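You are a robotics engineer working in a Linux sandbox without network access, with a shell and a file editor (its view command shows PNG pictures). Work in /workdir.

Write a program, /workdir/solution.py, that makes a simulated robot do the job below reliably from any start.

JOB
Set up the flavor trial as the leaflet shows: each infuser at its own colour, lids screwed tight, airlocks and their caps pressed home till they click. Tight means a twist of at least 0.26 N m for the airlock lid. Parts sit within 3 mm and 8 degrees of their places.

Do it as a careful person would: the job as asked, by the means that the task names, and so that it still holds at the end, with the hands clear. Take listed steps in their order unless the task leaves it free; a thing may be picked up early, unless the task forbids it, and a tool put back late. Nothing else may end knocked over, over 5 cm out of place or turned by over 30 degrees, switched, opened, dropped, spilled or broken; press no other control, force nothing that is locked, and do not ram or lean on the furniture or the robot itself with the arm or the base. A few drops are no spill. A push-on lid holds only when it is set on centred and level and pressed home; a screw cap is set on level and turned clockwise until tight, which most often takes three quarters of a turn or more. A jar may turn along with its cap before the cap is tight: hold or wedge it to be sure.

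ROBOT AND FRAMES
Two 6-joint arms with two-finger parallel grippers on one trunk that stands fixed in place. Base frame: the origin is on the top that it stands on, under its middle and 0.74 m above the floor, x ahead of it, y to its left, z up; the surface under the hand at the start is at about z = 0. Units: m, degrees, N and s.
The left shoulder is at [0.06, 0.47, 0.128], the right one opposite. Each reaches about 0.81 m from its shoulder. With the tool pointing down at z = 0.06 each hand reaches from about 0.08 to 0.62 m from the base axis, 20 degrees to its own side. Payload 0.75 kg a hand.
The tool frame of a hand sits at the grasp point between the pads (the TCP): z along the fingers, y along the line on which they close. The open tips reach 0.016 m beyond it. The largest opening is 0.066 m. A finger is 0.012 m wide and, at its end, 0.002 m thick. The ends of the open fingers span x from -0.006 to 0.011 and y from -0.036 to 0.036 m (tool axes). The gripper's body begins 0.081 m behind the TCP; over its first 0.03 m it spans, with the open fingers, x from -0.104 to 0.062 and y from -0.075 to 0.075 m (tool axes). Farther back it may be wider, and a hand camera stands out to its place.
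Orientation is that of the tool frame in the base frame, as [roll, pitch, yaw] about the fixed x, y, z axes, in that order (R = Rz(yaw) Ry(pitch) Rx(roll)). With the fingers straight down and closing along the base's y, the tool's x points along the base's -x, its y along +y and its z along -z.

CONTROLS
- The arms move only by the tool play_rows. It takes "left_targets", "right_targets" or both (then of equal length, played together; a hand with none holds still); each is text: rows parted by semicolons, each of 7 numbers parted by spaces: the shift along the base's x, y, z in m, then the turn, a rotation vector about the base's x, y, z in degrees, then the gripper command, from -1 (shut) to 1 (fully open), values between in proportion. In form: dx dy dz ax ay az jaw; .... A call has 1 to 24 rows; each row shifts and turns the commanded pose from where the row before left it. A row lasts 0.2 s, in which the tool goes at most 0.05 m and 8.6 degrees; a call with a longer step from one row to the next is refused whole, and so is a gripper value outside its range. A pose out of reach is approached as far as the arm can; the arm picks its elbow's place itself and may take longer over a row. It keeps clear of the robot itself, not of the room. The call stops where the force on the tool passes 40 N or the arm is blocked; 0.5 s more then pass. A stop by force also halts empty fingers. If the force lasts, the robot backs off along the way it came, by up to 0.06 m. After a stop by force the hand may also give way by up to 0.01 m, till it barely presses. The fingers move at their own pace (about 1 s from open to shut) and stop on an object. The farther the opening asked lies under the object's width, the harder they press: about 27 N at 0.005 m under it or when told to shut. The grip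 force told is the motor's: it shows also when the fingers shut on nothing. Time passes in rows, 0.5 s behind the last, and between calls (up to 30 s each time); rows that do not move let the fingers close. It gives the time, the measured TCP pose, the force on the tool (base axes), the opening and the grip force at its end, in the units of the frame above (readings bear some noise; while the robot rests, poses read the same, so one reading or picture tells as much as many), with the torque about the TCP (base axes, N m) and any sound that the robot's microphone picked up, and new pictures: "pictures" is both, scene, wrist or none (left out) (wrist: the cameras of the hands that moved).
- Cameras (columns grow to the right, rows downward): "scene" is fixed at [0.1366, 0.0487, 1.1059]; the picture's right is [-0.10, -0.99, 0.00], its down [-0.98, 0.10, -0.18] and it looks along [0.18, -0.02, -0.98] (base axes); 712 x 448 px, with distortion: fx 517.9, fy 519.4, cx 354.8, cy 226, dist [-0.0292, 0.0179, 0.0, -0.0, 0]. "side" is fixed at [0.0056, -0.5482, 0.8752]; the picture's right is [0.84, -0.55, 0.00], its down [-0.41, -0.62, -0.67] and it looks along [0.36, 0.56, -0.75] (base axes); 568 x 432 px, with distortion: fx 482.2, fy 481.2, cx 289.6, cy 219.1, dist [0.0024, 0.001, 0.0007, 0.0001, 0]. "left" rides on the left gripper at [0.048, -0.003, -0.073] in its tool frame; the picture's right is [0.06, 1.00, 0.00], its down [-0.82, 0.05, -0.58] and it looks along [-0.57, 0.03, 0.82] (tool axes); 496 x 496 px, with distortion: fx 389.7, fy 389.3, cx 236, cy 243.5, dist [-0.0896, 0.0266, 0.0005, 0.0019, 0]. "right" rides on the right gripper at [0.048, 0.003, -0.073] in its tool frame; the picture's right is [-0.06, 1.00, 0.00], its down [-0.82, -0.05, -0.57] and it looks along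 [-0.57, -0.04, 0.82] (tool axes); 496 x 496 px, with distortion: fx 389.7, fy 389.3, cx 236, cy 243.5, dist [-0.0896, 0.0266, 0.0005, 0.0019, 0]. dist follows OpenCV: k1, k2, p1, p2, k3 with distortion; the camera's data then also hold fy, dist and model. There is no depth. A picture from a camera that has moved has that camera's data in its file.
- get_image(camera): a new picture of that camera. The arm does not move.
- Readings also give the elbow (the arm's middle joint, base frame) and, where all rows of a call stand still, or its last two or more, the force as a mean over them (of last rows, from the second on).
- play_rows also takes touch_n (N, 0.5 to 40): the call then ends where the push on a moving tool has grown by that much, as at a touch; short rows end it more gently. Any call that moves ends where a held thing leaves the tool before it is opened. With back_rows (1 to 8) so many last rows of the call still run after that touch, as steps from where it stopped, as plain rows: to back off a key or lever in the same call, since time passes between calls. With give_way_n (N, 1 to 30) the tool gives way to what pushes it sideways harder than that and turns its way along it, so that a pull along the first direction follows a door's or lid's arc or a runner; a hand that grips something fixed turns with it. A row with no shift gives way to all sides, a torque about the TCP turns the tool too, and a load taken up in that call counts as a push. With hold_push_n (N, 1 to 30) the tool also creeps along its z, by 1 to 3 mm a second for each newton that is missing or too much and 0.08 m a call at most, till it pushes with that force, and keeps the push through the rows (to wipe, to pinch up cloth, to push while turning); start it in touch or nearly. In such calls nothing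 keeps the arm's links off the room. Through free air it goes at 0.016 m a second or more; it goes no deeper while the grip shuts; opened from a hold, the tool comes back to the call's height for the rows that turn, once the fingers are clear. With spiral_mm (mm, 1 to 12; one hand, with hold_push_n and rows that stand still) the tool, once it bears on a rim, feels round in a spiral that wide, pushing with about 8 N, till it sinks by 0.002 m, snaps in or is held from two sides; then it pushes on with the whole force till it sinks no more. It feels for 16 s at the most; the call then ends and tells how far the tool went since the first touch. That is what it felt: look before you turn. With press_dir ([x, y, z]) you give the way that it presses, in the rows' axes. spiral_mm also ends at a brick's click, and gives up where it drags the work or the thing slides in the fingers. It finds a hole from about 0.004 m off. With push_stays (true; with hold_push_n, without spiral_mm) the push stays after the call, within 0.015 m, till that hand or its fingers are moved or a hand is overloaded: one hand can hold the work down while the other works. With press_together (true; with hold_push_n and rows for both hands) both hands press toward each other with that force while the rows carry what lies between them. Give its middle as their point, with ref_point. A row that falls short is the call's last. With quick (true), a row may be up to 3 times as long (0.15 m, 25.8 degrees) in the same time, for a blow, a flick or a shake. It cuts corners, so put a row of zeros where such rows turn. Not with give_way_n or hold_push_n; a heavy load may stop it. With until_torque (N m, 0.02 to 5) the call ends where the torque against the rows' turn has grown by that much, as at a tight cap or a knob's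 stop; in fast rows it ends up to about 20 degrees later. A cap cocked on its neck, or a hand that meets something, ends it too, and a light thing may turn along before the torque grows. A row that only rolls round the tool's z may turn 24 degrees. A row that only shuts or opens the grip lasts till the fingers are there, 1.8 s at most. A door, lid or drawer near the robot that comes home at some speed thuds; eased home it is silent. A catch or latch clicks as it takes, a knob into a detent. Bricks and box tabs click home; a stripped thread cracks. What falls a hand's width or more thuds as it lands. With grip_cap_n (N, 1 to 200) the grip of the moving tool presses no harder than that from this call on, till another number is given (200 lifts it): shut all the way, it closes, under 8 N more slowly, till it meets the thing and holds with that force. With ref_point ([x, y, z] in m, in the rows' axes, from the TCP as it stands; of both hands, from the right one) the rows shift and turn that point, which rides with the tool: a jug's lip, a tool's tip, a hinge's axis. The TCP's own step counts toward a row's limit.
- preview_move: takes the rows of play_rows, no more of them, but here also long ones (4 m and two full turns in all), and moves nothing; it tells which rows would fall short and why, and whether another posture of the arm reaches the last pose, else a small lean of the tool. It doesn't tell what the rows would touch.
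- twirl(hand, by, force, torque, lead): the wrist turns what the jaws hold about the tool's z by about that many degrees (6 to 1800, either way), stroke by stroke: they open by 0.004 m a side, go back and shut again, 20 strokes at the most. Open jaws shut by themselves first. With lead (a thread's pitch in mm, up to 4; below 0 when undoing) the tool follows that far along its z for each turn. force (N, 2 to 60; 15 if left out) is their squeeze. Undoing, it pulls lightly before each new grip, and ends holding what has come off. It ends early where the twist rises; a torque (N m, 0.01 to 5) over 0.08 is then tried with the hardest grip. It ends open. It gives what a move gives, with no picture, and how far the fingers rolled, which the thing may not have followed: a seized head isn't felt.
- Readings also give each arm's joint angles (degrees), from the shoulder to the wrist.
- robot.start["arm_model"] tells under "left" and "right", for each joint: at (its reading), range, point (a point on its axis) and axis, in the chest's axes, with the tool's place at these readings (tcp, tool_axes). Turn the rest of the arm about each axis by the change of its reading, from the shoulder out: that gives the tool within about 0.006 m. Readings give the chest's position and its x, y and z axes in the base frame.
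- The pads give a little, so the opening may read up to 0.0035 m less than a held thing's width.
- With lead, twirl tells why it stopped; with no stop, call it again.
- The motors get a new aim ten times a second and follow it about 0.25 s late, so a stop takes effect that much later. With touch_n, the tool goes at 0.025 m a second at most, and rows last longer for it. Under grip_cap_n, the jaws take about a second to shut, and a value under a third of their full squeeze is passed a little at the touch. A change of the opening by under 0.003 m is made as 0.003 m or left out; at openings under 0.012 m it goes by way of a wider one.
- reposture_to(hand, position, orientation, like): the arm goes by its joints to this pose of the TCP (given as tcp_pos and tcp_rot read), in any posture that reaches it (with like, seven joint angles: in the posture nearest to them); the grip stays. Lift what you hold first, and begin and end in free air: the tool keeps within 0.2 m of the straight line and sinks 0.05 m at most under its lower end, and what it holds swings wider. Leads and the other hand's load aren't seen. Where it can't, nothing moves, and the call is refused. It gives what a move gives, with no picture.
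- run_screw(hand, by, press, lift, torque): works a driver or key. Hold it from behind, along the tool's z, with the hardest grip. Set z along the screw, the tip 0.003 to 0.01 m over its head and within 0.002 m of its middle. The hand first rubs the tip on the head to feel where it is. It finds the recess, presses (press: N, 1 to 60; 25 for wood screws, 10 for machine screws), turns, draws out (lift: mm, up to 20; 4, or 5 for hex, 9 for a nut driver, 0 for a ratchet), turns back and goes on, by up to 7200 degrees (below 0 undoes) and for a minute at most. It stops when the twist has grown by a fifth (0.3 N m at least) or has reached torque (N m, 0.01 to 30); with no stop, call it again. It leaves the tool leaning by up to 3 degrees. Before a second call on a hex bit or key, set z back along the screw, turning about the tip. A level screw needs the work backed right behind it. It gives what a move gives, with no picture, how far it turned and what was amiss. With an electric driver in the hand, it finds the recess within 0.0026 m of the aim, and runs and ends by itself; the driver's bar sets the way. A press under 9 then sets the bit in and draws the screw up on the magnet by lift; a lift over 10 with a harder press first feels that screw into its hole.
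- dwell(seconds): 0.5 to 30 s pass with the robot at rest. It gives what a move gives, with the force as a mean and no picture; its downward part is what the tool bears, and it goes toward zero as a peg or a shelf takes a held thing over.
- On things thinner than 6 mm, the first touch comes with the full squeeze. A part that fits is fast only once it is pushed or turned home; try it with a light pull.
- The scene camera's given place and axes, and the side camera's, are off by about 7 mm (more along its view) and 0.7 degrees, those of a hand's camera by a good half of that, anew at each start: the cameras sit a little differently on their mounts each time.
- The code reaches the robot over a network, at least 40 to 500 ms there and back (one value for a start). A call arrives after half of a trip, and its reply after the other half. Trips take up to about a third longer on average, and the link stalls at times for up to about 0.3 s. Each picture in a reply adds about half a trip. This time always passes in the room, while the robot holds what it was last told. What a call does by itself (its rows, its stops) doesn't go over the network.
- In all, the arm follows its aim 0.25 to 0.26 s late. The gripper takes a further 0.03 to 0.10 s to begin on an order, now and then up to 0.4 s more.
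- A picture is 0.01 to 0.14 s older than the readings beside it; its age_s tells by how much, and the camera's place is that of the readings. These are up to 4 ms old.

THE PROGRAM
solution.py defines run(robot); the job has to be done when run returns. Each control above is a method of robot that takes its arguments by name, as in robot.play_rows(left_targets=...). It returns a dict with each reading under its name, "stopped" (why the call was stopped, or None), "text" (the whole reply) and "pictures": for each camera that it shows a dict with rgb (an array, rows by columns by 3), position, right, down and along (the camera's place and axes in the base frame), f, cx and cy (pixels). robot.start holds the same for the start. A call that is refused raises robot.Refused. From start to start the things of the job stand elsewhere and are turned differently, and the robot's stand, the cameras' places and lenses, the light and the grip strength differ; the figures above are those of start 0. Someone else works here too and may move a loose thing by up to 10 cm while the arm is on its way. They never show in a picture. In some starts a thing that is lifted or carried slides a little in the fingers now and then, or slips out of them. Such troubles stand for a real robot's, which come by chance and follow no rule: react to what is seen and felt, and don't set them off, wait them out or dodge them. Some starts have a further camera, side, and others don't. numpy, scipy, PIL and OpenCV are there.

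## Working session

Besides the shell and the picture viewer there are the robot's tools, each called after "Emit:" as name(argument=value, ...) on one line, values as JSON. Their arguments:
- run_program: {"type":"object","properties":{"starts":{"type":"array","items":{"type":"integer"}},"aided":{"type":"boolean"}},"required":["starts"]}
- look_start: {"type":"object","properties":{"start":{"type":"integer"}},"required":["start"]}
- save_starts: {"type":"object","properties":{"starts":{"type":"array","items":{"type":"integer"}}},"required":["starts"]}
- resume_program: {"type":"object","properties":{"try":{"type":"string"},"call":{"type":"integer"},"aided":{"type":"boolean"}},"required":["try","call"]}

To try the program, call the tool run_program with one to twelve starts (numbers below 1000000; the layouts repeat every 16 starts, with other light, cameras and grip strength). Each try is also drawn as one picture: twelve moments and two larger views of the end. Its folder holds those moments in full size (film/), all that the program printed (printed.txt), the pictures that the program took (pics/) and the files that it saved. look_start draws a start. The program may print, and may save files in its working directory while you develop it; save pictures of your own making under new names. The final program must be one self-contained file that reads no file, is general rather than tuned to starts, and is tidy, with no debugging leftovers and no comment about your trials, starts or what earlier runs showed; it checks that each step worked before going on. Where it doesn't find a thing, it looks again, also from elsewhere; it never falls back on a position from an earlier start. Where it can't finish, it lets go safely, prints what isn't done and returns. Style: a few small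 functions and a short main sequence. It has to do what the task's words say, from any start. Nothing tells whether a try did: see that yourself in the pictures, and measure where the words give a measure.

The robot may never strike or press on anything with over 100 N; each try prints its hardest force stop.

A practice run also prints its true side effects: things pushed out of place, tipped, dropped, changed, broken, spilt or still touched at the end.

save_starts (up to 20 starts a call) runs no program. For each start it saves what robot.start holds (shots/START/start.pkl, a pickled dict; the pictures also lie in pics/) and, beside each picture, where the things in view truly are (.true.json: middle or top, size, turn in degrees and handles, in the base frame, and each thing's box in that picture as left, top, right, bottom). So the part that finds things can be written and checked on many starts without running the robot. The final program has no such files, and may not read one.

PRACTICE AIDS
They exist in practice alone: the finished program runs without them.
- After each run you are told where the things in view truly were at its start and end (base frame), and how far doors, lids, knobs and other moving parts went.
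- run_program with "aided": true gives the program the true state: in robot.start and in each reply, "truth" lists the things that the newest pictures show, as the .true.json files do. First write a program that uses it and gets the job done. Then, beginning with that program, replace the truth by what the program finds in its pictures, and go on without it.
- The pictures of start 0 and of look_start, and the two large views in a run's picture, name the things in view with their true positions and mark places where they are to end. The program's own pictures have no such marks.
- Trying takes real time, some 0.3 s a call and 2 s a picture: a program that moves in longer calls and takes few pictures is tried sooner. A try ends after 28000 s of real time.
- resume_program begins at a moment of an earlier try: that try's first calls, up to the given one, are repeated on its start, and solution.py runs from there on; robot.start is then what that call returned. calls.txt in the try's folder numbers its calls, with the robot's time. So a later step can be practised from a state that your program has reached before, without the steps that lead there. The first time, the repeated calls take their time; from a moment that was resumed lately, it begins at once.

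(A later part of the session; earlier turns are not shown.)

```bash
cd /workdir && wc -l src/*.py dev/log.py && cat dev/cfg.json && cat src/00_head.py src/10_arm.py
```

```text
   88 src/00_head.py
  175 src/10_arm.py
   41 src/15_shapes.py
  104 src/17_parts.py
  113 src/20_sight.py
  101 src/30_survey.py
  192 src/33_bench.py
   70 src/35_calib.py
  127 src/45_plan.py
  263 src/50_skills.py
   87 src/90_main.py
  138 dev/log.py
 1499 total
{"mishaps":10}
"""Sets up the flavor trial in the leaflet's order: jars, infusers, lids, airlock bodies, bells, caps, thermometer.

Poses are 4 x 4 matrices, lengths metres, angles radians. A part's own frame has its origin in the middle of its foot
and z up its axis.
"""
import re
from copy import copy
from dataclasses import dataclass, replace
from itertools import permutations, product

import cv2
import numpy as np
from numpy.linalg import inv
from scipy.optimize import least_squares
from scipy.spatial import cKDTree
from scipy.spatial.transform import Rotation

MM, DEG = 0.001, np.pi / 180
UP = np.array([0.0, 0.0, 1.0])


class Mishap(Exception):
    """A step did not work out."""


# ---------------------------------------------------------------- geometry

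def norm(v):
    return np.linalg.norm(v, axis=-1)


def unit(v):
    return v / np.maximum(norm(v), 1e-12)[..., None]


def shift(x=0.0, y=0.0, z=0.0):
    return np.array([[1, 0, 0, x], [0, 1, 0, y], [0, 0, 1, z], [0, 0, 0, 1.0]])


def pitch(a):
    c, s = np.cos(a), np.sin(a)
    return np.array([[c, 0, s, 0], [0, 1, 0, 0], [-s, 0, c, 0], [0, 0, 0, 1]])


def spin(a):
    c, s = np.cos(a), np.sin(a)
    return np.array([[c, -s, 0, 0], [s, c, 0, 0], [0, 0, 1, 0], [0, 0, 0, 1]])


def motion(twist, pivot=np.zeros(3)):
    """The pose (or poses) that a shift and a rotation vector about the pivot lead to."""
    pose = np.zeros(twist.shape[:-1] + (4, 4))
    pose[..., :3, :3] = turn = Rotation.from_rotvec(twist[..., 3:]).as_matrix()
    pose[..., :3, 3] = twist[..., :3] + pivot - turn @ pivot
    pose[..., 3, 3] = 1
    return pose


def twist_of(pose):
    return np.r_[pose[:3, 3], Rotation.from_matrix(pose[:3, :3]).as_rotvec()]


def apply(pose, points):
    return np.asarray(points) @ pose[..., :3, :3].swapaxes(-1, -2) + (pose[..., None, :3, 3] if pose.ndim > 2 else pose[:3, 3])


def bearing(v):
    return np.arctan2(v[..., 1], v[..., 0])


def apart(a, b):
    """The level distance between two poses."""
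    return norm(a[:2, 3] - b[:2, 3])


def angle_between(a, b):
    return np.arccos(np.clip((np.sum(a[:3, :3] * b[:3, :3]) - 1) / 2, -1, 1))


def excess(value, easy, step):
    return (np.maximum(value - easy, 0) / step)**2


def spread(*values):
    """Six uncertainties given in mm and degrees."""
    return np.array(values) * np.repeat([MM, DEG], 3)


# ---------------------------------------------------------------- arms

ELBOW, FOREARM, HAND = np.array([0.0595, 0.0, 0.3]), 0.3, 0.2
LOWEST, HIGHEST = DEG * np.array([[-172, -100, 5, -172, -102, -172], [172, 68, 170, 172, 122, 172]])
FRICTION_BAND = DEG * np.array([0.3, 0.55, 0.5, 0.14, 0.1, 0.2])
STIFFNESS = np.array([200, 230, 240, 80, 80, 80])
WIDEST, PAD = 0.066, 0.003
CAMERA = shift(0.048, 0, -0.073) @ pitch(-35 * DEG)


def box(x0, x1, y, z0, z1):
    """Balls (x, y, z, radius) that fill a box."""
    return [(*p, 0.005) for p in product(*(np.linspace(a, b, int((b - a) / 0.024) + 2) for a, b in ((x0, x1), (-y, y), (z0, z1))))]


BULK = np.array(box(-0.027, 0.027, 0.075, -0.11, -0.06) + box(0.03, 0.062, 0.02, -0.1, -0.066) + box(-0.12, -0.03, 0.03, -0.13, -0.081)
                + [(0, 0, z, 0.045) for z in (-0.14, -0.18, -0.22)])
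FINGER = np.array([(x, y, z, 0) for z in np.linspace(0.015, -0.057, 10) for y in (0, 0.0086 - 0.44 * z) for x in
                   np.linspace(np.interp(z, [-0.057, 0.015], [-0.03, -0.0025]), np.interp(z, [-0.055, -0.04, 0.015], [0.028, 0.017, 0.008]), 3)])


def finger_outlines(opening):
    """The corners of what each finger hides from the hand's camera, in the tool frame."""
    corners = np.array([(-0.003, 0, 0.015), (0.009, 0, 0.015), (-0.014, 0, -0.05), (0.022, 0.014, -0.04), (0, 0.06, -0.04)]) + [0, opening / 2, 0]
    return np.array([corners, corners * [1, -1, 1]])


def leaning(heading, tilt=0.0):
    """The tool pointing down, leant by tilt toward the heading, which is also the way that its camera looks."""
    return spin(heading) @ pitch(np.pi - tilt)


class Arm:
    """One arm. Its joint readings are off by constant angles (offset), and so is the seat of its camera (mount)."""

    def __init__(self, robot, name):
        self.robot, self.name = robot, name
        self.sign = -1 if name == "left" else 1
        self.shoulder = np.add(robot.start["arm_model"][name]["point"][1], robot.start["chest position"])
        self.offset, self.slack, self.opening, self.bumps = np.zeros(6), np.zeros(6), WIDEST, []
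        self.held, self.grasp, self.parked, self.clicked = None, None, False, False
        self.read(robot.start)
        self.aim, self.command = self.q, self.pose
        self.mount = inv(self.pose) @ View(robot.start["pictures"][name]).pose

    def links(self, q):
        """The poses of elbow and tool."""
        s = self.sign
        elbow = shift(*self.shoulder) @ spin(s * q[0]) @ pitch(q[1]) @ shift(*ELBOW) @ pitch(q[2])
        return elbow, elbow @ shift(z=FOREARM) @ spin(s * q[3]) @ pitch(q[4]) @ spin(s * q[5]) @ shift(z=HAND)

    def forward(self, q):
        return self.links(q)[1]

    def span(self, pose):
        return norm(pose[:3, 3] - HAND * pose[:3, 2] - self.shoulder)

    def inverse(self, pose):
        s, upper, kink = self.sign, norm(ELBOW), np.arctan2(ELBOW[0], ELBOW[2])
        wrist, span = pose[:3, 3] - HAND * pose[:3, 2] - self.shoulder, np.clip(self.span(pose), 0.05, 0.6057)
        lift = np.arctan2(norm(wrist[:2]), wrist[2]) - kink - np.arccos((upper**2 + span**2 - FOREARM**2) / (2 * upper * span))
        bend = np.pi + kink - np.arccos((upper**2 + FOREARM**2 - span**2) / (2 * upper * FOREARM))
        m = (spin(bearing(wrist)) @ pitch(lift + bend)).T @ pose
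        return np.array([s * bearing(wrist), lift, bend, s * bearing(m[:, 2]), np.arccos(np.clip(m[2, 2], -1, 1)),
                         s * np.arctan2(m[2, 1], -m[2, 0])])

    def strain(self, pose):
        """What it costs to work at a pose: nothing while the joints are far from their limits and the hand has met nothing there."""
        q, span = self.inverse(pose), self.span(pose)
        limits = np.maximum(LOWEST - q, q - HIGHEST)
        if span > 0.598 or limits.max() > 0 or q[4] < 12 * DEG:
            return np.inf
        bumps = sum(norm((bump - pose)[:3, 3]) < 0.03 and angle_between(bump, pose) < 25 * DEG for bump in self.bumps)
        return (8 * bumps + excess(limits, -12 * DEG, 5 * DEG).sum() + excess(span, 0.565, 0.018) + excess(-span, -0.26, 0.03)
                + excess(-q[4], -30 * DEG, 10 * DEG) + excess(abs(q[3]), 20 * DEG, 70 * DEG))

    def balls(self, pose, opening, load=None):
        """Middles and radii of balls that stand for forearm and hand, and for a load given by its outline in the tool frame."""
        finger = FINGER + [0, opening / 2, 0, 0]
        balls = np.vstack([BULK, finger, finger * [1, -1, 1, 1], np.zeros((0, 4)) if load is None else np.c_[load, 0 * load[:, 0]]])
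        forearm = np.linspace(self.links(self.inverse(pose))[0][:3, 3], pose[:3, 3] - HAND * pose[:3, 2], 7)
        return np.vstack([apply(pose, balls[:, :3]), forearm]), np.r_[balls[:, 3], [0.045] * 7]

    def raised(self, pose, level):
        """The pose lifted to a level, and drawn in toward the shoulder where it would be out of reach there."""
        pose = shift(z=max(level - pose[2, 3], 0)) @ pose
        wrist = pose[:3, 3] - HAND * pose[:3, 2] - self.shoulder
        return shift(*wrist[:2] * min(np.sqrt(0.597**2 - wrist[2]**2) / norm(wrist[:2]) - 1, 0)) @ pose

    def leaning_on(self, force):
        """How far the joints have to be led beyond their place to bear on something with a force."""
        return np.array([(self.forward(self.q + e) - self.pose)[:3, 3] @ force for e in 1e-5 * np.eye(6)]) / 1e-5 / STIFFNESS

    def read(self, reply):
        self.reply = reply
        turn = Rotation.from_euler("xyz", reply[self.name + "_tcp_rot"], degrees=True).as_rotvec()
        self.q = self.inverse(motion(np.r_[reply[self.name + "_tcp_pos"], turn])) + self.offset
        self.pose = self.forward(self.q)
        self.width = reply[self.name + "_grip_width"]

    def play(self, path, **stops):
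        """Leads the joints through the path, allowing for their friction. Gives the reason if the robot stopped short."""
        q, rows, lead = self.aim, [], self.inverse(self.command) - self.aim - self.slack
        for goal in path:
            self.slack += (np.sign(goal - q) * FRICTION_BAND - self.slack) * np.minimum(abs(goal - q) / (0.3 * DEG), 1)
            q, before, self.command = goal, self.command, self.forward(goal + self.slack + lead)
            step = np.r_[(self.command - before)[:3, 3], twist_of(self.command @ inv(before))[3:] / DEG]
            n = int(max(norm(step[:3]) / 0.049, norm(step[3:]) / 8.5)) + 1
            rows += [" ".join(f"{v:.6f}" for v in [*step / n, 2 * self.opening / WIDEST - 1])] * n
        self.parked = False
        for k in range(0, len(rows), 24):
            self.read(self.robot.play_rows(**{self.name + "_targets": ";".join(rows[k:k + 24])}, **stops))
            self.clicked |= bool(re.search("^heard.*(snap|click)", self.reply["text"], re.M))
            if self.reply["stopped"]:
                self.aim, self.command, self.slack = self.q, self.forward(self.q - self.offset), np.zeros(6)
                return self.reply["stopped"]
        self.aim = q

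    def anchor(self):
        """Sends the arm to the pose that it was led to, so that the robot's commanded pose is known exactly."""
        turn = Rotation.from_matrix(self.command[:3, :3]).as_euler("xyz", degrees=True)
        self.read(self.robot.reposture_to(hand=self.name, position=self.command[:3, 3].tolist(), orientation=turn.tolist(),
                                          like=self.reply[self.name + "_joint angles"]))
        self.aim = self.q

    def go(self, path):
        stopped = self.play(path)
        if stopped and "left the tool" in stopped:
            raise Mishap(f"a part slipped out of the {self.name} hand")
        if stopped:
            self.blocked()

    def blocked(self):
        self.bumps.append(self.pose)
        raise Mishap(f"the {self.name} hand has met something")

    def line(self, pose, step=0.03, start=None):
        """The joint path that takes the tool straight to a pose."""
        start = self.forward(self.aim) if start is None else start
        way = twist_of(inv(start) @ pose)
        n = int(max(norm(way[:3]) / step, norm(way[3:]) / 0.12)) + 1
        return [self.inverse(start @ motion(way * k / n)) for k in range(1, n + 1)]

    def swing(self, q, start=None):
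        """The joint path that turns all joints evenly."""
        start = self.aim if start is None else start
        n = int((abs(q - start) / [0.07, 0.07, 0.07, 0.12, 0.12, 0.13]).max()) + 1
        return [start + (q - start) * k / n for k in range(1, n + 1)]

    def settle(self, pose, within=0.7 * MM, tries=4):
        """Corrects what the soft joints leave, coming in from the side from which the tool will go on down."""
        goal = self.inverse(pose)
        back = goal - np.where(self.inverse(shift(z=-0.015) @ pose) - goal < -1e-3, -1, 1) * 0.35 * DEG
        for k in range(tries):
            self.aim = self.q if k < 2 else (self.q + goal) / 2
            self.go([back, back, (back + goal) / 2, goal])
            miss = norm((self.pose - pose)[:3, 3] * [1, 1, 0.4])
            if miss < within:
                break
            if k and miss > 0.006:
                self.blocked()

    def grip(self, opening, force=20):
        self.opening = min(opening, WIDEST)
        self.play([self.aim], grip_cap_n=force)

    def view(self, picture=None):
        """A picture of the hand's camera, with the fingers marked as hiding what lies behind them."""
        picture = picture or self.robot.get_image(camera=self.name)["pictures"][self.name]
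        view = View(picture, self.pose @ self.mount)
        for finger in finger_outlines(self.width):
            view.hide(finger, self.pose)
        return view
```

```bash
cd /workdir && cat src/15_shapes.py src/17_parts.py src/20_sight.py
```

```text
# ---------------------------------------------------------------- shapes and their edges

def ring(radius, z, x=0.0, y=0.0):
    a = np.linspace(0, 2 * np.pi, int(16 + 1000 * radius), endpoint=False)
    c, s = np.cos(a), np.sin(a)
    return np.c_[x + radius * c, y + radius * s, z + 0 * a, -s, c, 0 * a]


def stroke(a, b, step=0.004):
    a, b = np.array(a), np.array(b)
    n = int(norm(b - a) / step) + 1
    return np.c_[a + (b - a) * (np.arange(n)[:, None] + 0.5) / n, np.tile(unit(b - a), (n, 1))]


def rectangle(x0, x1, y0, y1, z, step=0.006):
    corners = [(x0, y0, z), (x1, y0, z), (x1, y1, z), (x0, y1, z)]
    return np.vstack([stroke(corners[k - 1], corners[k], step) for k in range(4)])


def turned_edges(walls, rings, eye, glass=False):
    """Points and directions of the edges that a stack of cylinders (radius, from, to) shows to an eye."""
    edges = [ring(*r) for r in rings]
    for radius, z0, z1 in walls:
        graze = np.arccos(min(radius / norm(eye[:2]), 1))
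        for a in bearing(eye) + np.array([-graze, graze]) if graze else ():
            x, y = radius * np.cos(a), radius * np.sin(a)
            edges.append(stroke((x, y, z0), (x, y, z1), min(radius / 3, 0.004)))
    edges = np.vstack(edges)
    rays = edges[:, None, :3] + unit(eye - edges[:, None, :3]) * np.geomspace(0.001, 0.08, 16)[:, None]
    hidden = np.zeros(len(edges), bool)
    for radius, z0, z1 in () if glass else walls:
        hidden |= ((norm(rays[..., :2]) < radius - 0.0003) & (rays[..., 2] > z0) & (rays[..., 2] < z1)).any(1)
    return edges[~hidden]


def finger_edges(eye=None):
    """The outline that the open fingers show to the hand's camera, in the tool frame."""
    corners = np.array([[-0.0109, 0.033, -0.0355], [-0.0023, 0.033, 0.0145], [0.008, 0.033, 0.0145], [0.0144, 0.0389, -0.0105]])
    return np.vstack([stroke(a * side, b * side, 0.0015) for side in ([1, 1, 1], [1, -1, 1]) for a, b in zip(corners, corners[1:])])


# ---------------------------------------------------------------- the things of the job

@dataclass(frozen=True)
class Block:
    """The holder or the rack."""
    name: str
    half: tuple
    height: float
    holes: tuple           # radius, height, x, y
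    tags: tuple = ()       # x from, x to, y from, y to
    radius: float = 0.0
    least: float = 0.3

    def edges(self, eye=None):
        x, y = self.half
        return np.vstack([rectangle(-x, x, -y, y, self.height, 0.01), *(ring(*hole) for hole in self.holes),
                          *(rectangle(*tag, self.height) for tag in self.tags)])

    def outline(self):
        x, y = self.half
        return np.array(list(product((-x, x), (-y, y), (0, self.height))))


@dataclass(frozen=True)
class Kind:
    """A kind of round part."""
    name: str
    walls: tuple           # cylinders: radius, from, to
    rings: tuple           # round edges: radius, height
    hold: float            # the height at which the pads take it,
    depth: float           # and how far beyond the TCP that lies
    entry: float           # the height of its foot over the table when it meets its place,
    release: float         # when it is let go,
    seat: float            # and when it is home
    tilts: tuple           # the ways in which it may come to rest: degrees from upright
    least: float = 0.4     # the poorest match of edges that counts as seeing it
    glass: bool = False
    half: tuple = (0.0, 0.0)

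    @property
    def radius(self):
        return max(wall[0] for wall in self.walls)

    @property
    def height(self):
        return max(edge[1] for edge in self.rings)

    def edges(self, eye):
        return turned_edges(self.walls, self.rings, eye, self.glass)

    def outline(self):
        rings = [*self.rings, *((r, z) for r, *ends in self.walls for z in ends)]
        return np.vstack([ring(*r)[::3, :3] for r in rings])


SLOTS = [(-0.1184, 0.0042), (-0.0231, 0.0042), (0.0722, 0.0042), (0.1393, 0.0042)]
WELL = 3
HOLDER = Block("holder", (0.165, 0.042), 0.034, tuple((0.027 if k < WELL else 0.0073, 0.0324, *xy) for k, xy in enumerate(SLOTS)),
               tuple((x - 0.0301, x + 0.0301, -0.0416, -0.0278) for x, _ in SLOTS[:WELL]))
RACK = Block("rack", (0.1145, 0.0185), 0.022, ())

JAR = Kind("jar", ((0.0263, 0.008, 0.075),), ((0.0212, 0.0955), (0.0241, 0.0955), (0.0243, 0.005)),
           hold=0.068, depth=0.005, entry=0.034, release=0.008, seat=0.008, tilts=(0, 90), least=0.3, glass=True)
INFUSER = Kind("infuser", ((0.0195, 0, 0.044), (0.0239, 0.044, 0.047)), ((0.0195, 0), (0.0239, 0.044), (0.0239, 0.047), (0.0172, 0.047)),
               hold=0.0455, depth=0.001, entry=0.1035, release=0.078, seat=0.0595, tilts=(0, 86, 180))
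LID = Kind("lid", ((0.0282, 0, 0.0172), (0.0098, 0.0172, 0.022)),
           ((0.0282, 0), (0.0249, 0), (0.0282, 0.0172), (0.0098, 0.0172), (0.0098, 0.022), (0.0066, 0.022)),
           hold=0.0095, depth=0.0085, entry=0.1065, release=0.098, seat=0.092, tilts=(0, 90, 180))
BODY = Kind("airlock body", ((0.0175, 0.025, 0.078), (0.0036, 0.001, 0.015)), ((0.0175, 0.025), (0.0175, 0.078)),
            hold=0.056, depth=0.007, entry=0.114, release=0.1, seat=0.097, tilts=(90, 55, 120, 180), least=0.37)
BELL = Kind("airlock bell", ((0.0103, 0, 0.0375),), ((0.0103, 0), (0.0103, 0.0375)),
            hold=0.028, depth=0.0105, entry=0.175, release=0.16, seat=0.135, tilts=(0, 90))
CAP = Kind("airlock cap", ((0.021, 0, 0.0113),), ((0.0213, 0), (0.0177, 0), (0.0207, 0.0113)),
           hold=0.0065, depth=0.0105, entry=0.175, release=0.168, seat=0.167, tilts=(0, 90, 180))
THERMOMETER = Kind("thermometer", ((0.0052, 0, 0.024), (0.007, 0.024, 0.118), (0.0065, 0.118, 0.126)), ((0.0065, 0.118), (0.0065, 0.126)),
                   hold=0.1, depth=0.011, entry=0.034, release=0.008, seat=0.008, tilts=(90,), least=0.25)
# From close by a body is clear as glass, so other edges tell where it is: in the fingers its tube, in a stack the lid under it.
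HELD_BODY = replace(BODY, walls=((0.018, 0.025, 0.078), (0.005, 0.03, 0.072)), least=0.3, glass=True,
                    rings=((0.0172, 0.025), (0.018, 0.078), (0.0166, 0.078), (0.005, 0.072), (0.0034, 0.072)))
MOUNTED_BODY = replace(HELD_BODY, walls=HELD_BODY.walls[:1], rings=((0.018, 0.078), (0.0166, 0.078), (0.0282, 0.013), (0.0098, 0.018)), least=0.22)
ORDER = (JAR, INFUSER, LID, BODY, BELL, CAP, THERMOMETER)
GOES_ON = {INFUSER: JAR, LID: INFUSER, BODY: LID, BELL: BODY, CAP: BODY}
FLAVOURS = ("yellow", "purple", "green")


@dataclass(eq=False)
class Thing:
    kind: Kind
    look: str
    pose: np.ndarray = None
    slot: int = None
    done: bool = False
    likeness: float = 0.0    # how much it looked like itself from afar

    def middle(self):
        return self.pose @ shift(z=self.kind.height / 2)


def resting(kind, pose, tilt):
    """A part with its middle over a pose on the table, and its top tipped toward x by tilt degrees."""
    pose = pose @ pitch(tilt * DEG) @ shift(z=-kind.height / 2)
    return shift(z=-apply(pose, kind.outline())[:, 2].min()) @ pose


# ---------------------------------------------------------------- pictures

class View:
    """A picture together with the pose of its camera."""

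    def __init__(self, picture, pose=None):
        self.rgb, self.picture = picture["rgb"], picture
        axes = Rotation.from_matrix(np.array([picture[k] for k in ("right", "down", "along")]).T).as_rotvec()
        self.pose = motion(np.r_[picture["position"], axes]) if pose is None else pose
        self.open = np.pad(np.ones(np.subtract(self.rgb.shape[:2], 8), np.uint8), 4)
        self.tone = cv2.GaussianBlur(np.log(self.rgb.astype(np.float32) + 40), (0, 0), 1.0)
        gx, gy = (cv2.Sobel(self.tone, -1, k, 1 - k) / 8 for k in (1, 0))
        xx, xy, yy = (gx * gx).sum(2), (gx * gy).sum(2), (gy * gy).sum(2)
        self.faint = max(2.5 * np.sqrt(np.median(xx + yy)), 0.01)
        level = self.faint**2 + 0.5 * (xx + yy + cv2.dilate(xx + yy, np.ones((3, 3))))
        self.grain, self.blurred = np.dstack([(xx - yy) / level, 2 * xy / level]).astype(np.float32), {}

    def project(self, points, pose=np.eye(4)):
        p, (k1, k2, p1, p2, k3) = self.picture, self.picture["dist"]
        c = apply((inv(self.pose) @ pose).astype(np.float32), np.asarray(points, np.float32))
        x, y = (c[..., k] / np.maximum(c[..., 2], 1e-3) for k in (0, 1))
        r = np.minimum(x * x + y * y, 1.5)
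        gain = 1 + r * (k1 + r * (k2 + r * k3))
        return np.stack([p["f"] * (x * gain + 2 * p1 * x * y + p2 * (r + 2 * x * x)) + p["cx"],
                         p["fy"] * (y * gain + 2 * p2 * x * y + p1 * (r + 2 * y * y)) + p["cy"]], -1)

    def without(self, things, margin=9):
        """The same picture, with these things marked as hiding what lies behind them."""
        view = copy(self)
        view.open = self.open.copy()
        for thing in things:
            view.hide(thing.kind.outline(), thing.pose, margin)
        return view

    def hide(self, points, pose, margin=9):
        if apply(inv(self.pose) @ pose, points)[:, 2].min() < 0.01:
            return
        hull = cv2.convexHull(self.project(points, pose).clip(-3000, 3000).astype(np.int32))
        cv2.fillConvexPoly(self.open, hull, 0)
        cv2.polylines(self.open, [hull], True, 0, margin)

    def lay(self, edges, pose):
        """Where edges fall in the picture, their normals there, and which of them are in open sight."""
        uv = self.project(edges[:, :3], pose)
        along = unit(self.project(edges[:, :3] + MM * edges[:, 3:], pose) - uv)
        return uv, along[:, ::-1] * [1, -1], sample(self.open, uv[None])[0] > 0

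    def nearest_edge(self, uv, normal, reach):
        """How far along each normal the next edge in the picture lies, and how clear it is (0 to 1)."""
        steps = np.arange(-reach - 1, reach + 1.1, 0.5)
        profile = sample(self.tone, uv[:, None] + normal[:, None] * steps[:, None])
        slope, steps = norm(profile[:, 2:] - profile[:, :-2]), steps[2:-2]
        before, here, after = slope[:, :-2], slope[:, 1:-1], slope[:, 2:]
        clear = here**2 / (here**2 + self.faint**2) * (here >= np.maximum(before, after))
        at = np.arange(len(uv)), (clear * np.exp(-(steps / reach)**2)).argmax(1)
        fine = 0.25 * (after - before)[at] / np.maximum((2 * here - before - after)[at], 1e-6)
        return steps[at[1]] + fine.clip(-0.5, 0.5), clear[at]

    def agreement(self, uv, normal, blur):
        """How well the picture's edges run along those at uv."""
        if blur not in self.blurred:
            self.blurred[blur] = cv2.GaussianBlur(self.grain, (0, 0), blur) * np.float32(max(1, blur / 1.2))
        double = np.c_[normal[:, 0]**2 - normal[:, 1]**2, 2 * normal[:, 0] * normal[:, 1]].astype(np.float32)
        return np.einsum("knc,nc->kn", sample(self.blurred[blur], uv), double) * sample(self.open, uv)


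def sample(image, uv):
    return cv2.remap(image, uv.astype(np.float32), None, cv2.INTER_LINEAR)


@dataclass
class Fit:
    pose: np.ndarray
    match: float
    seen: float
    points: int
    information: np.ndarray
    pivot: np.ndarray


def fit(view, edges_for, pose, sigma, pivot=np.zeros(3), draws=4000):
    """Moves a shape, within about sigma of its pose, till its edges lie on those of the picture."""
    def placed(x):
        return pose @ motion(x * sigma, pivot)

    def laid(x):
        edges = edges_for((inv(placed(x)) @ view.pose)[:3, 3])
        return edges[:, :3], *view.lay(edges, placed(x))

    rng, x = np.random.default_rng(0), np.zeros(6)
    points, uv, normal, seen = laid(x)
    pixels = np.median(norm(view.project(points, placed(np.eye(6))) - uv), 1) + 1e-6
    cloud = np.vstack([x, rng.uniform(-2.5, 2.5, (draws, 6))])
    for blur in np.geomspace(np.clip(np.sort(pixels)[-2] / 8, 1.5, 5), 1.0, 5) if draws else ():
        score = view.agreement(view.project(points, placed(cloud)), normal, blur).mean(1) - 0.004 * (cloud**2).sum(1)
        best = cloud[np.argsort(-score)[:30]]
        cloud = np.vstack([best, np.repeat(best, 30, 0) + rng.normal(size=(900, 6)) * np.minimum(blur / pixels, 0.6)])
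        x = best[0]
        points, uv, normal, seen = laid(x)
    for reach in (5, 4, 3, 2, 2):
        off, clear = view.nearest_edge(uv, normal, reach)
        slopes = ((view.project(points, placed(x + 0.05 * np.eye(6))) - uv) * normal).sum(2).T / 0.05
        step = np.zeros(6)
        for _ in range(4):
            weight = 0.5 * seen * clear / (1 + (3 * (off - slopes @ step) / reach)**2)
            information = slopes.T @ (slopes * weight[:, None])
            step = np.linalg.solve(information + np.eye(6), slopes.T @ (weight * off) - x)
        x = x + step
        points, uv, normal, seen = laid(x)
    match = view.agreement(uv[None], normal, 0.6).sum() / max(seen.sum(), 12)
    return Fit(placed(x), match, seen.mean(), seen.sum(), information / np.outer(sigma, sigma), shift(*-pivot))
```

```bash
cd /workdir && cat src/30_survey.py src/33_bench.py src/35_calib.py
```

```text
# ---------------------------------------------------------------- finding things on the table

CELL = 0.002
TABLE = np.stack(np.meshgrid(np.arange(-0.04, 0.72, CELL), np.arange(-0.56, 0.56, CELL), [0.0], indexing="ij"), -1)[:, :, 0]
HUES = {"red": (0.24, -0.19, -0.02), "purple": (0.05, -0.6, -0.2), "yellow": (0, 0.35, -0.04), "green": (-0.5, 0.12, -0.15),
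        "blue": (-0.35, -0.35, 0), "white": (-0.17, -0.24, 0.05), "brown": (0, -0.1, -0.1)}


def colour_of(rgb):
    """Red over green, green over blue and brightness, as logarithms: differences of these ignore exposure and cast."""
    r, g, b = np.moveaxis(np.log(np.float32(rgb) + 8), -1, 0)
    return np.stack([r - g, g - b, 0.35 * (r + g + b) / 3], -1)


def from_above(view, z):
    """The picture laid flat on the level z: its difference from the bare table, and where it shows that level."""
    uv = view.project(TABLE, shift(z=z))
    colour, seen = colour_of(sample(view.rgb, uv)), sample(view.open, uv) > 0
    middle = seen & (norm(TABLE - [0.3, 0, 0]) < 0.4)
    wood = np.median(colour[middle], 0) if middle.any() else 0
    for tolerance in (0.14, 0.07, 0.05):
        bare = np.float32(seen & (norm((colour - wood) * [1, 1, 0.6]) < tolerance))[..., None] + np.full(3, 1e-4, np.float32)
        wood = cv2.blur(bare * np.where(bare > 0.5, colour, wood), (61, 61)) / cv2.blur(bare, (61, 61))
    return (colour - wood) * seen[..., None], seen


def clutter_in(tint, unseen=0):
    """Where things larger than any part stand, or may stand: the leaflet, the robot's own feet, other people's gear."""
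    foreign = cv2.morphologyEx(np.uint8(norm(tint) > 0.14), cv2.MORPH_CLOSE, np.ones((3, 3)))
    cv2.drawContours(foreign, cv2.findContours(foreign, cv2.RETR_EXTERNAL, cv2.CHAIN_APPROX_SIMPLE)[0], -1, 1, -1)
    return cv2.morphologyEx(foreign | unseen, cv2.MORPH_OPEN, np.ones((33, 33)))


def signs_of(look, tint):
    """How much (0 to 1) each spot has the named look."""
    if look == "dark line":
        return (cv2.morphologyEx(tint[..., 2], cv2.MORPH_BLACKHAT, np.ones((5, 5))) / 0.1 - 0.3).clip(0, 1)
    if look == "glass":
        return (norm(tint) / 0.05 - 0.5).clip(0, 1)
    if look == "edges":
        return (norm(cv2.morphologyEx(tint, cv2.MORPH_GRADIENT, np.ones((2, 2)))) / 0.06 - 0.4).clip(0, 1)
    hue = np.array(HUES[look])
    return ((unit(tint) @ unit(hue) - 0.75) / 0.15).clip(0, 1) * ((norm(tint) / norm(hue) - 0.3) / 0.25).clip(0, 1)


def band(inner, outer):
    return lambda x, y: (np.hypot(x, y) >= inner) & (np.hypot(x, y) < outer)


def oblong(half_length, half_width):
    return lambda x, y: (abs(x) < half_length) & (abs(y) < half_width)


# For each kind: the level at which it shows best, its shape there, and the turns in degrees that it may have.
FOOTPRINTS = {
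    HOLDER: (0.034, lambda x, y: cKDTree(HOLDER.edges()[:, :2]).query(np.stack([x, y], -1))[0] < 0.0035, range(0, 360, 4)),
    RACK: (0.02, oblong(*RACK.half), range(0, 180, 3)),
    LID: (0.015, band(0.011, 0.028), [0]),
    CAP: (0.009, band(0, 0.021), [0]),
    INFUSER: (0.04, band(0.012, 0.024), [0]),
    BODY: (0.018, lambda x, y: (abs(x) < 0.039) & (abs(y) < np.where(x > -0.016, 0.018, 0.005)), range(0, 360, 10)),
    BELL: (0.022, band(0, 0.0115), [0]),
    JAR: (0.095, band(0.021, 0.0255), [0])}


def spot(view, thing, fallen=False, before=None, misses=()):
    """Where on the table a picture looks most like the thing, and how much.

    What an earlier picture (before) showed too is left out, and places that were searched in vain count less.
    """
    kind = thing.kind
    level, inside, turns = (kind.radius, oblong(kind.height / 2, kind.radius), range(0, 180, 6)) if fallen else FOOTPRINTS[kind]
    tint, seen = from_above(view, level)
    blind = cv2.dilate(clutter_in(tint), np.ones((5, 5))) | ~seen
    if before:
        tint -= from_above(before, level)[0] * seen[..., None]
    signs = np.float32(signs_of("glass" if fallen and kind.glass else thing.look, tint) * (1 - blind))
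    n = int(np.hypot(max(kind.half[0], kind.height / 2), 0.04) / CELL) + 6
    grid = CELL * np.stack(np.meshgrid(np.arange(-n, n + 1), np.arange(-n, n + 1), [0], indexing="ij"), -1)[:, :, 0]
    doubt, best = sum(0.2 * (norm(TABLE[..., :2] - miss[:2, 3]) < 0.025) for miss in misses), (-np.inf, None)
    for turn in DEG * np.array(turns):
        shape = inside(*np.moveaxis(apply(spin(-turn), grid), -1, 0)[:2]).astype(np.float32)
        rim = cv2.dilate(shape, np.ones((9, 9))) - cv2.dilate(shape, np.ones((3, 3)))
        score = (cv2.filter2D(signs, -1, shape / shape.sum(), borderType=cv2.BORDER_CONSTANT)
                 - cv2.filter2D(np.maximum(signs, blind / np.float32(2)), -1, rim / rim.sum()) - doubt)
        if score.max() > best[0]:
            best = score.max(), shift(*TABLE.reshape(-1, 3)[score.argmax()]) @ spin(turn)
    return best[0], resting(kind, best[1], 90) if fallen or kind is BODY else best[1]


def read_tags(view, holder):
    """The colours of the tags, pocket by pocket."""
    def colour(x, y):
        line = stroke((x - 0.02, y, HOLDER.height), (x + 0.02, y, HOLDER.height))[:, :3]
        return np.median(colour_of(sample(view.rgb, view.project(line, holder)[None])[0]), 0)[:2]

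    wood = np.median([colour(x, 0.0365) for x, _ in SLOTS[:WELL]], 0)
    tints = [unit(colour(x, -0.0347) - wood) for x, _ in SLOTS[:WELL]]
    return max(permutations(FLAVOURS), key=lambda hues: sum(t @ unit(np.array(HUES[h][:2])) for t, h in zip(tints, hues)))


# ---------------------------------------------------------------- the bench

class Bench:
    """What is known of the table: the things of the job, and all else that the arms must keep clear of."""

    def __init__(self, robot):
        self.robot, self.arms = robot, [Arm(robot, "left"), Arm(robot, "right")]
        self.holder, self.rack, self.thermometer = Thing(HOLDER, "edges"), Thing(RACK, "brown"), Thing(THERMOMETER, "white")
        looks = {LID: ["white"] * 3, CAP: ["red"] * 3, INFUSER: FLAVOURS, BODY: ["white"] * 3, BELL: ["blue"] * 3, JAR: ["dark line"] * 3}
        self.parts = [Thing(kind, look) for kind in looks for look in looks[kind]] + [self.thermometer]
        self.camera_error, self.clutter, self.bare, self.tags, self.misses = np.eye(4), None, None, None, []

    def things(self):
        held = [arm.held for arm in self.arms]
        return [thing for thing in [self.holder, self.rack, *self.parts] if thing.pose is not None and thing not in held]

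    def stack(self, slot):
        return [part for part in self.parts if part.slot == slot and slot is not None]

    def place(self, kind, slot):
        return shift(*apply(self.holder.pose, [*SLOTS[slot], kind.seat]))

    def foresee(self, kind):
        """The bench as it will be when the parts of a kind are due."""
        later, earlier = copy(self), ORDER[:ORDER.index(kind)]
        later.parts = [part for part in self.parts if part.kind not in earlier]
        later.parts += [Thing(each, "", self.place(each, slot), slot) for each in earlier for slot in range(WELL)]
        return later

    def overview(self):
        """The picture of the fixed camera, with the arms out of the way."""
        for arm in self.arms:
            self.park(arm)
        view = View(self.robot.get_image(camera="scene")["pictures"]["scene"])
        view.pose = self.camera_error @ view.pose
        return view

    def survey(self):
        """Finds the holder, the rack and the loose parts with the fixed camera."""
        view = self.overview()
        seen = from_above(view, 0)[1]
        for block in (self.holder, self.rack):
            if block.pose is None:
                block.pose = fit(view, block.kind.edges, spot(view, block)[1], spread(4, 4, 0.1, 0.01, 0.01, 2)).pose
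            self.tags = self.tags or read_tags(view, block.pose)
            view = view.without([block], 3)
        for part in self.parts:
            if part.kind in FOOTPRINTS:
                part.likeness, part.pose = spot(view, part)
                view = view.without([part], 2)
        self.bare = view.without(self.things())
        clutter = clutter_in(from_above(view, 0)[0], ~seen)
        inward, outward = (cv2.distanceTransform(np.uint8(area), cv2.DIST_L2, 5) for area in (clutter & seen, 1 - clutter))
        self.clutter = CELL * (inward - outward)

    def lookouts(self):
        """Pictures to search in, each with an earlier one to compare it with, if there is one."""
        view = self.overview()
        yield from ((view, self.bare), (view, None))
        for x, y in product((0.25, 0.45), (0, 0.27, -0.27)):
            yield self.glance(np.array([x, y, 0])), None

    def search(self, part):
        """Finds a part that has gone missing, whichever way up it is."""
        for view, before in self.lookouts():
            view, misses = view.without(self.things(), 3), [pose for kind, pose in self.misses if kind is part.kind]
            spots = [spot(view, part, fallen, before, misses) for fallen in {part.kind not in FOOTPRINTS, True}]
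            for likeness, pose in sorted(spots, key=lambda found: -found[0]):
                if likeness > 0.25 and self.inspect(part, pose):
                    return
        raise Mishap(f"the {part.kind.name} is not found")

    def check_holder(self):
        """Finds the holder anew if it has been moved."""
        seated = [part for part in self.parts if part.slot is not None]
        view = self.overview()
        here = refit(view.without(seated), self.holder, self.holder.pose, 3)
        there = refit(view, self.holder, spot(view, self.holder)[1], 4)
        if here.match < HOLDER.least < there.match - 0.1:
            self.holder.pose = shift(*there.pose[:2, 3]) @ spin(bearing(there.pose[:3, 0]))
            for part in seated:
                part.pose = self.place(part.kind, part.slot)

    def solids(self, ignore=()):
        """The obstacles as upright boxes with round corners: from the base frame to theirs, then half sizes and corner radius."""
        solids = [(thing.middle(), *thing.kind.half, thing.kind.height / 2, thing.kind.radius) for thing in self.things() if thing not in ignore]
        solids += [(shift(-0.01), 0, 0, 1.0, 0.035), (shift(), 0.04, 0.04, 0.03, 0.005)]
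        if self.thermometer.pose is None and not any(arm.held is self.thermometer for arm in self.arms):
            solids.append((self.rack.pose, *RACK.half, 0.135, 0))
        return inv([s[0] for s in solids]), np.array([s[1:] for s in solids])

    def room(self, balls, solids, floor=0.0):
        """The least distance from any of the balls to an obstacle or to the level of the floor."""
        (points, radii), (frames, sizes) = balls, solids
        beyond = abs(apply(frames, points)) - sizes[:, None, :3]
        side = box_distance(beyond[..., 0], beyond[..., 1]) - sizes[:, None, 3]
        inward = cv2.remap(self.clutter, np.float32((points[None, :, 1::-1] - TABLE[0, 0, 1::-1]) / CELL), None, cv2.INTER_LINEAR,
                           borderMode=cv2.BORDER_REPLICATE)[0]
        z = points[:, 2]
        clutter = np.max([-inward, (z - 0.05 - 2 * inward) / np.sqrt(5), z - 0.3], 0)
        return (np.min([box_distance(side, beyond[..., 2]).min(0), clutter, z - floor], 0) - radii).min()

    def park(self, arm):
        if not arm.parked:
            outward = -arm.sign * np.pi / 4
            up = arm.raised(arm.pose, 0.3)
            rest = shift(*arm.shoulder[:2]) @ spin(outward) @ shift(0.26, 0, 0.33) @ leaning(0)
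            arm.play(arm.line(up) + arm.swing(arm.inverse(rest), arm.inverse(up)))
            arm.anchor()
            arm.parked = True

    def travel(self, arm, goal):
        """Brings the tool to a pose: up, across at the lowest level that keeps clear, and down."""
        self.park(self.arms[arm is self.arms[0]])
        load = None if arm.held is None else apply(inv(arm.grasp), arm.held.kind.outline())
        solids, above, ways = self.solids(), shift(z=0.015) @ goal, []
        for level in np.arange(0.04, 0.35, 0.025):
            up, over = arm.raised(arm.pose, level), arm.raised(above, level)
            across = arm.swing(arm.inverse(over), arm.inverse(up))
            room = min(self.room(arm.balls(arm.forward(q), arm.opening, load), solids) for q in [arm.inverse(up), *across])
            ways.append((room - 0.02 * level, arm.line(up) + across + arm.line(arm.raised(above, 0), start=over)))
            if room > 0.025:
                break
        arm.go(max(ways, key=lambda way: way[0])[1])
        arm.aim = arm.q
        arm.go(arm.line(goal))

    def glance(self, point, distance=0.33):
        """A wide view of a point on the table, from the hand and the side that have it easiest."""
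        solids, options = self.solids(), []
        for arm, turn, farther in product(self.arms, DEG * np.array([0, -45, 45, -90, 90, 180]), (0, 0.07)):
            heading, far = bearing(point - arm.shoulder) + turn, distance + farther
            wanted = shift(*point[:2], 0.82 * far) @ spin(heading) @ shift(0.048 - 0.57 * far) @ leaning(0)
            pose = arm.raised(wanted, 0)
            options.append((work_cost(self, arm, [pose], arm.opening, solids) + abs(turn) + 50 * (apart(pose, wanted) + farther), arm, pose))
        _, arm, pose = min(options, key=lambda option: option[0])
        self.travel(arm, pose)
        return arm.view()

    def find_thermometer(self):
        """It stands in one end of the rack, unless it has fallen."""
        view = self.glance(self.rack.pose[:3, 3])
        self.refine(view, [self.rack])
        found = max((fit(view, THERMOMETER.edges, shift(*apply(self.rack.pose, [x, 0, 0.003])), spread(3, 3, 1.5, 1, 1, 0.1))
                     for x in (-0.0895, 0.0895)), key=lambda f: f.match)
        self.thermometer.pose = found.pose if found.match > THERMOMETER.least else None

    def refine(self, view, things):
        """Betters the poses of things that happen to be in plain sight."""
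        for thing in things:
            if view.lay(thing.kind.edges((inv(thing.pose) @ view.pose)[:3, 3]), thing.pose)[2].mean() > 0.4:
                found = refit(view, thing, thing.pose, 4, draws=1500)
                if found.match > thing.kind.least + 0.15 and found.seen > 0.4:
                    thing.pose = found.pose

    def inspect(self, part, pose):
        """Finds out from above which way a part lies. Tells whether it is there at all."""
        kind, part.pose = part.kind, pose
        at = shift(*part.middle()[:2, 3]) @ spin(bearing(pose[:3, 2]))
        view = self.glance(at[:3, 3], 0.12 + 1.2 * max(kind.height, 2 * kind.radius))
        clear = view.without([other for other in self.parts if other is not part and other.pose is not None], 1)
        guesses = [resting(kind, at @ spin(turn * DEG), tilt) for tilt in kind.tilts for turn in range(0, 360, 30 if tilt % 180 else 360)]
        part.pose = max((refit(clear, part, guess, 10) for guess in guesses), key=lambda f: (f.match - kind.least) * f.points).pose
        return self.examine(view, part, 2)

    def examine(self, view, part, reach=8):
        """Measures a loose part and its neighbours from close by. Tells whether it is there."""
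        found = refit(view, part, part.pose, reach)
        if found.match < part.kind.least or found.seen < 0.4:
            self.misses.append((part.kind, part.middle()))
            part.pose = None
            return False
        part.pose = found.pose
        near = [t for t in self.things() if t is not part and t.slot is None and apart(t.middle(), part.middle()) < 0.09 + t.kind.half[0]]
        self.refine(view.without([part]), near)
        return True


def box_distance(a, b):
    return np.hypot(np.maximum(a, 0), np.maximum(b, 0)) + np.minimum(np.maximum(a, b), 0)


def refit(view, thing, pose, reach, draws=4000):
    """Fits a thing that rests on something, within about reach mm of a pose."""
    kind = thing.kind
    if kind in (HOLDER, RACK):
        sigma = spread(reach, reach, 1.5, 0.1, 0.1, reach / 4)
    else:
        sigma = spread(reach, reach, 2, 0.3, 0.3, 0.01) if abs(pose[2, 2]) > 0.9 else spread(2, reach, reach, reach, 3, 0.01)
    return fit(view, kind.edges, pose, sigma, UP * kind.height / 2, draws)


# ---------------------------------------------------------------- calibration

# From the holder: ahead, toward the arm's own side, up; then heading and tilt in degrees.
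CALIBRATION_VIEWS = [(-0.08, 0.3, 0.22, 50, 0), (-0.03, 0.17, 0.2, 85, 0), (-0.12, 0.1, 0.2, 0, 0), (-0.08, 0.05, 0.17, 50, 15),
                     (-0.02, 0.08, 0.2, 120, -5), (-0.13, 0, 0.17, 10, 10), (-0.2, 0.25, 0.2, 70, 0)]
OFFSET_SPREAD, MOUNT_SPREAD = DEG * np.array([1.2, 0.7, 0.6, 3.0, 1.3, 2.2]), spread(4.5, 4.5, 4.5, 0.35, 0.35, 0.35)


@dataclass
class Sighting:
    """Where the camera of an arm was seen to be: against the holder at joint readings q, or (q None) against the fingers."""
    arm: Arm
    q: np.ndarray
    camera: np.ndarray
    weight: np.ndarray


def sighting(arm, q, view, found, doubt):
    camera = inv(found.pose) @ view.pose
    steps = np.array([twist_of(found.pivot @ camera @ motion(e) @ inv(found.pivot @ camera)) for e in 1e-5 * np.eye(6)]).T / 1e-5
    covariance = inv(steps.T @ found.information @ steps + np.eye(6)) + np.diag(doubt**2)
    return Sighting(arm, q, camera, np.linalg.cholesky(inv(covariance)).T)


def solve_calibration(arms, mounts, holder, sightings):
    """Sets the offsets and mounts of the arms that explain the sightings best, and gives the holder's pose."""
    def unpack(x):
        for arm, mount, (offset, seat) in zip(arms, mounts, x[3:].reshape(2, 2, 6)):
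            arm.offset, arm.mount = offset * OFFSET_SPREAD, mount @ motion(seat * MOUNT_SPREAD)
        return holder @ shift(0.015 * x[0], 0.015 * x[1]) @ spin(2 * DEG * x[2])

    def misfit(x):
        to_holder, rows = inv(unpack(x)), [x]
        for s in sightings:
            camera = s.arm.mount if s.q is None else to_holder @ s.arm.forward(s.q + s.arm.offset) @ s.arm.mount
            error = s.weight @ twist_of(inv(s.camera) @ camera)
            rows.append(error / (1 + error @ error / 25)**0.3)
        return np.concatenate(rows)

    return unpack(least_squares(misfit, np.zeros(27), max_nfev=20).x)


def calibrate(bench):
    """Shows each hand's camera its own fingers and the holder from many sides, to learn where the hand truly is."""
    arms, mounts, guess, sightings = bench.arms, [arm.mount for arm in bench.arms], bench.holder.pose, []

    def learn(arm, q, view, found, doubt):
        if found.match > 0.35 and found.seen > 0.3:
            sightings.append(sighting(arm, q, view, found, doubt))
            bench.holder.pose = solve_calibration(arms, mounts, guess, sightings)
            for each in arms:
                each.read(each.reply)
                each.aim = each.q

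    for arm in arms:
        for k, (x, y, z, heading, tilt) in enumerate(CALIBRATION_VIEWS):
            bench.travel(arm, shift(guess[0, 3] + x, guess[1, 3] - arm.sign * y, z) @ leaning(arm.sign * heading * DEG, tilt * DEG))
            view = arm.view()
            if k == 0:
                bare = View(view.picture, arm.mount)
                learn(arm, None, bare, fit(bare, finger_edges, np.eye(4), MOUNT_SPREAD, arm.mount[:3, 3]), spread(0.3, 0.3, 0.5, 0.2, 0.2, 0.2))
                view = arm.view(view.picture)
            sigma = spread(7, 7, 5, 2.5, 2.5, 2.5) if sum(s.arm is arm for s in sightings) < 3 else spread(5, 5, 4, 1.2, 1.2, 1.2)
            found = fit(view, HOLDER.edges, bench.holder.pose, sigma, (inv(bench.holder.pose) @ arm.pose @ shift(z=-0.15))[:3, 3])
            learn(arm, arm.q - arm.offset, view, found, spread(0.7, 0.7, 0.7, 0.12, 0.12, 0.12))
        if sum(s.arm is arm for s in sightings) < 4:
            raise Mishap(f"the {arm.name} hand's camera does not find the holder")
    bench.camera_error = shift(*(bench.holder.pose - guess)[:2, 3])
```

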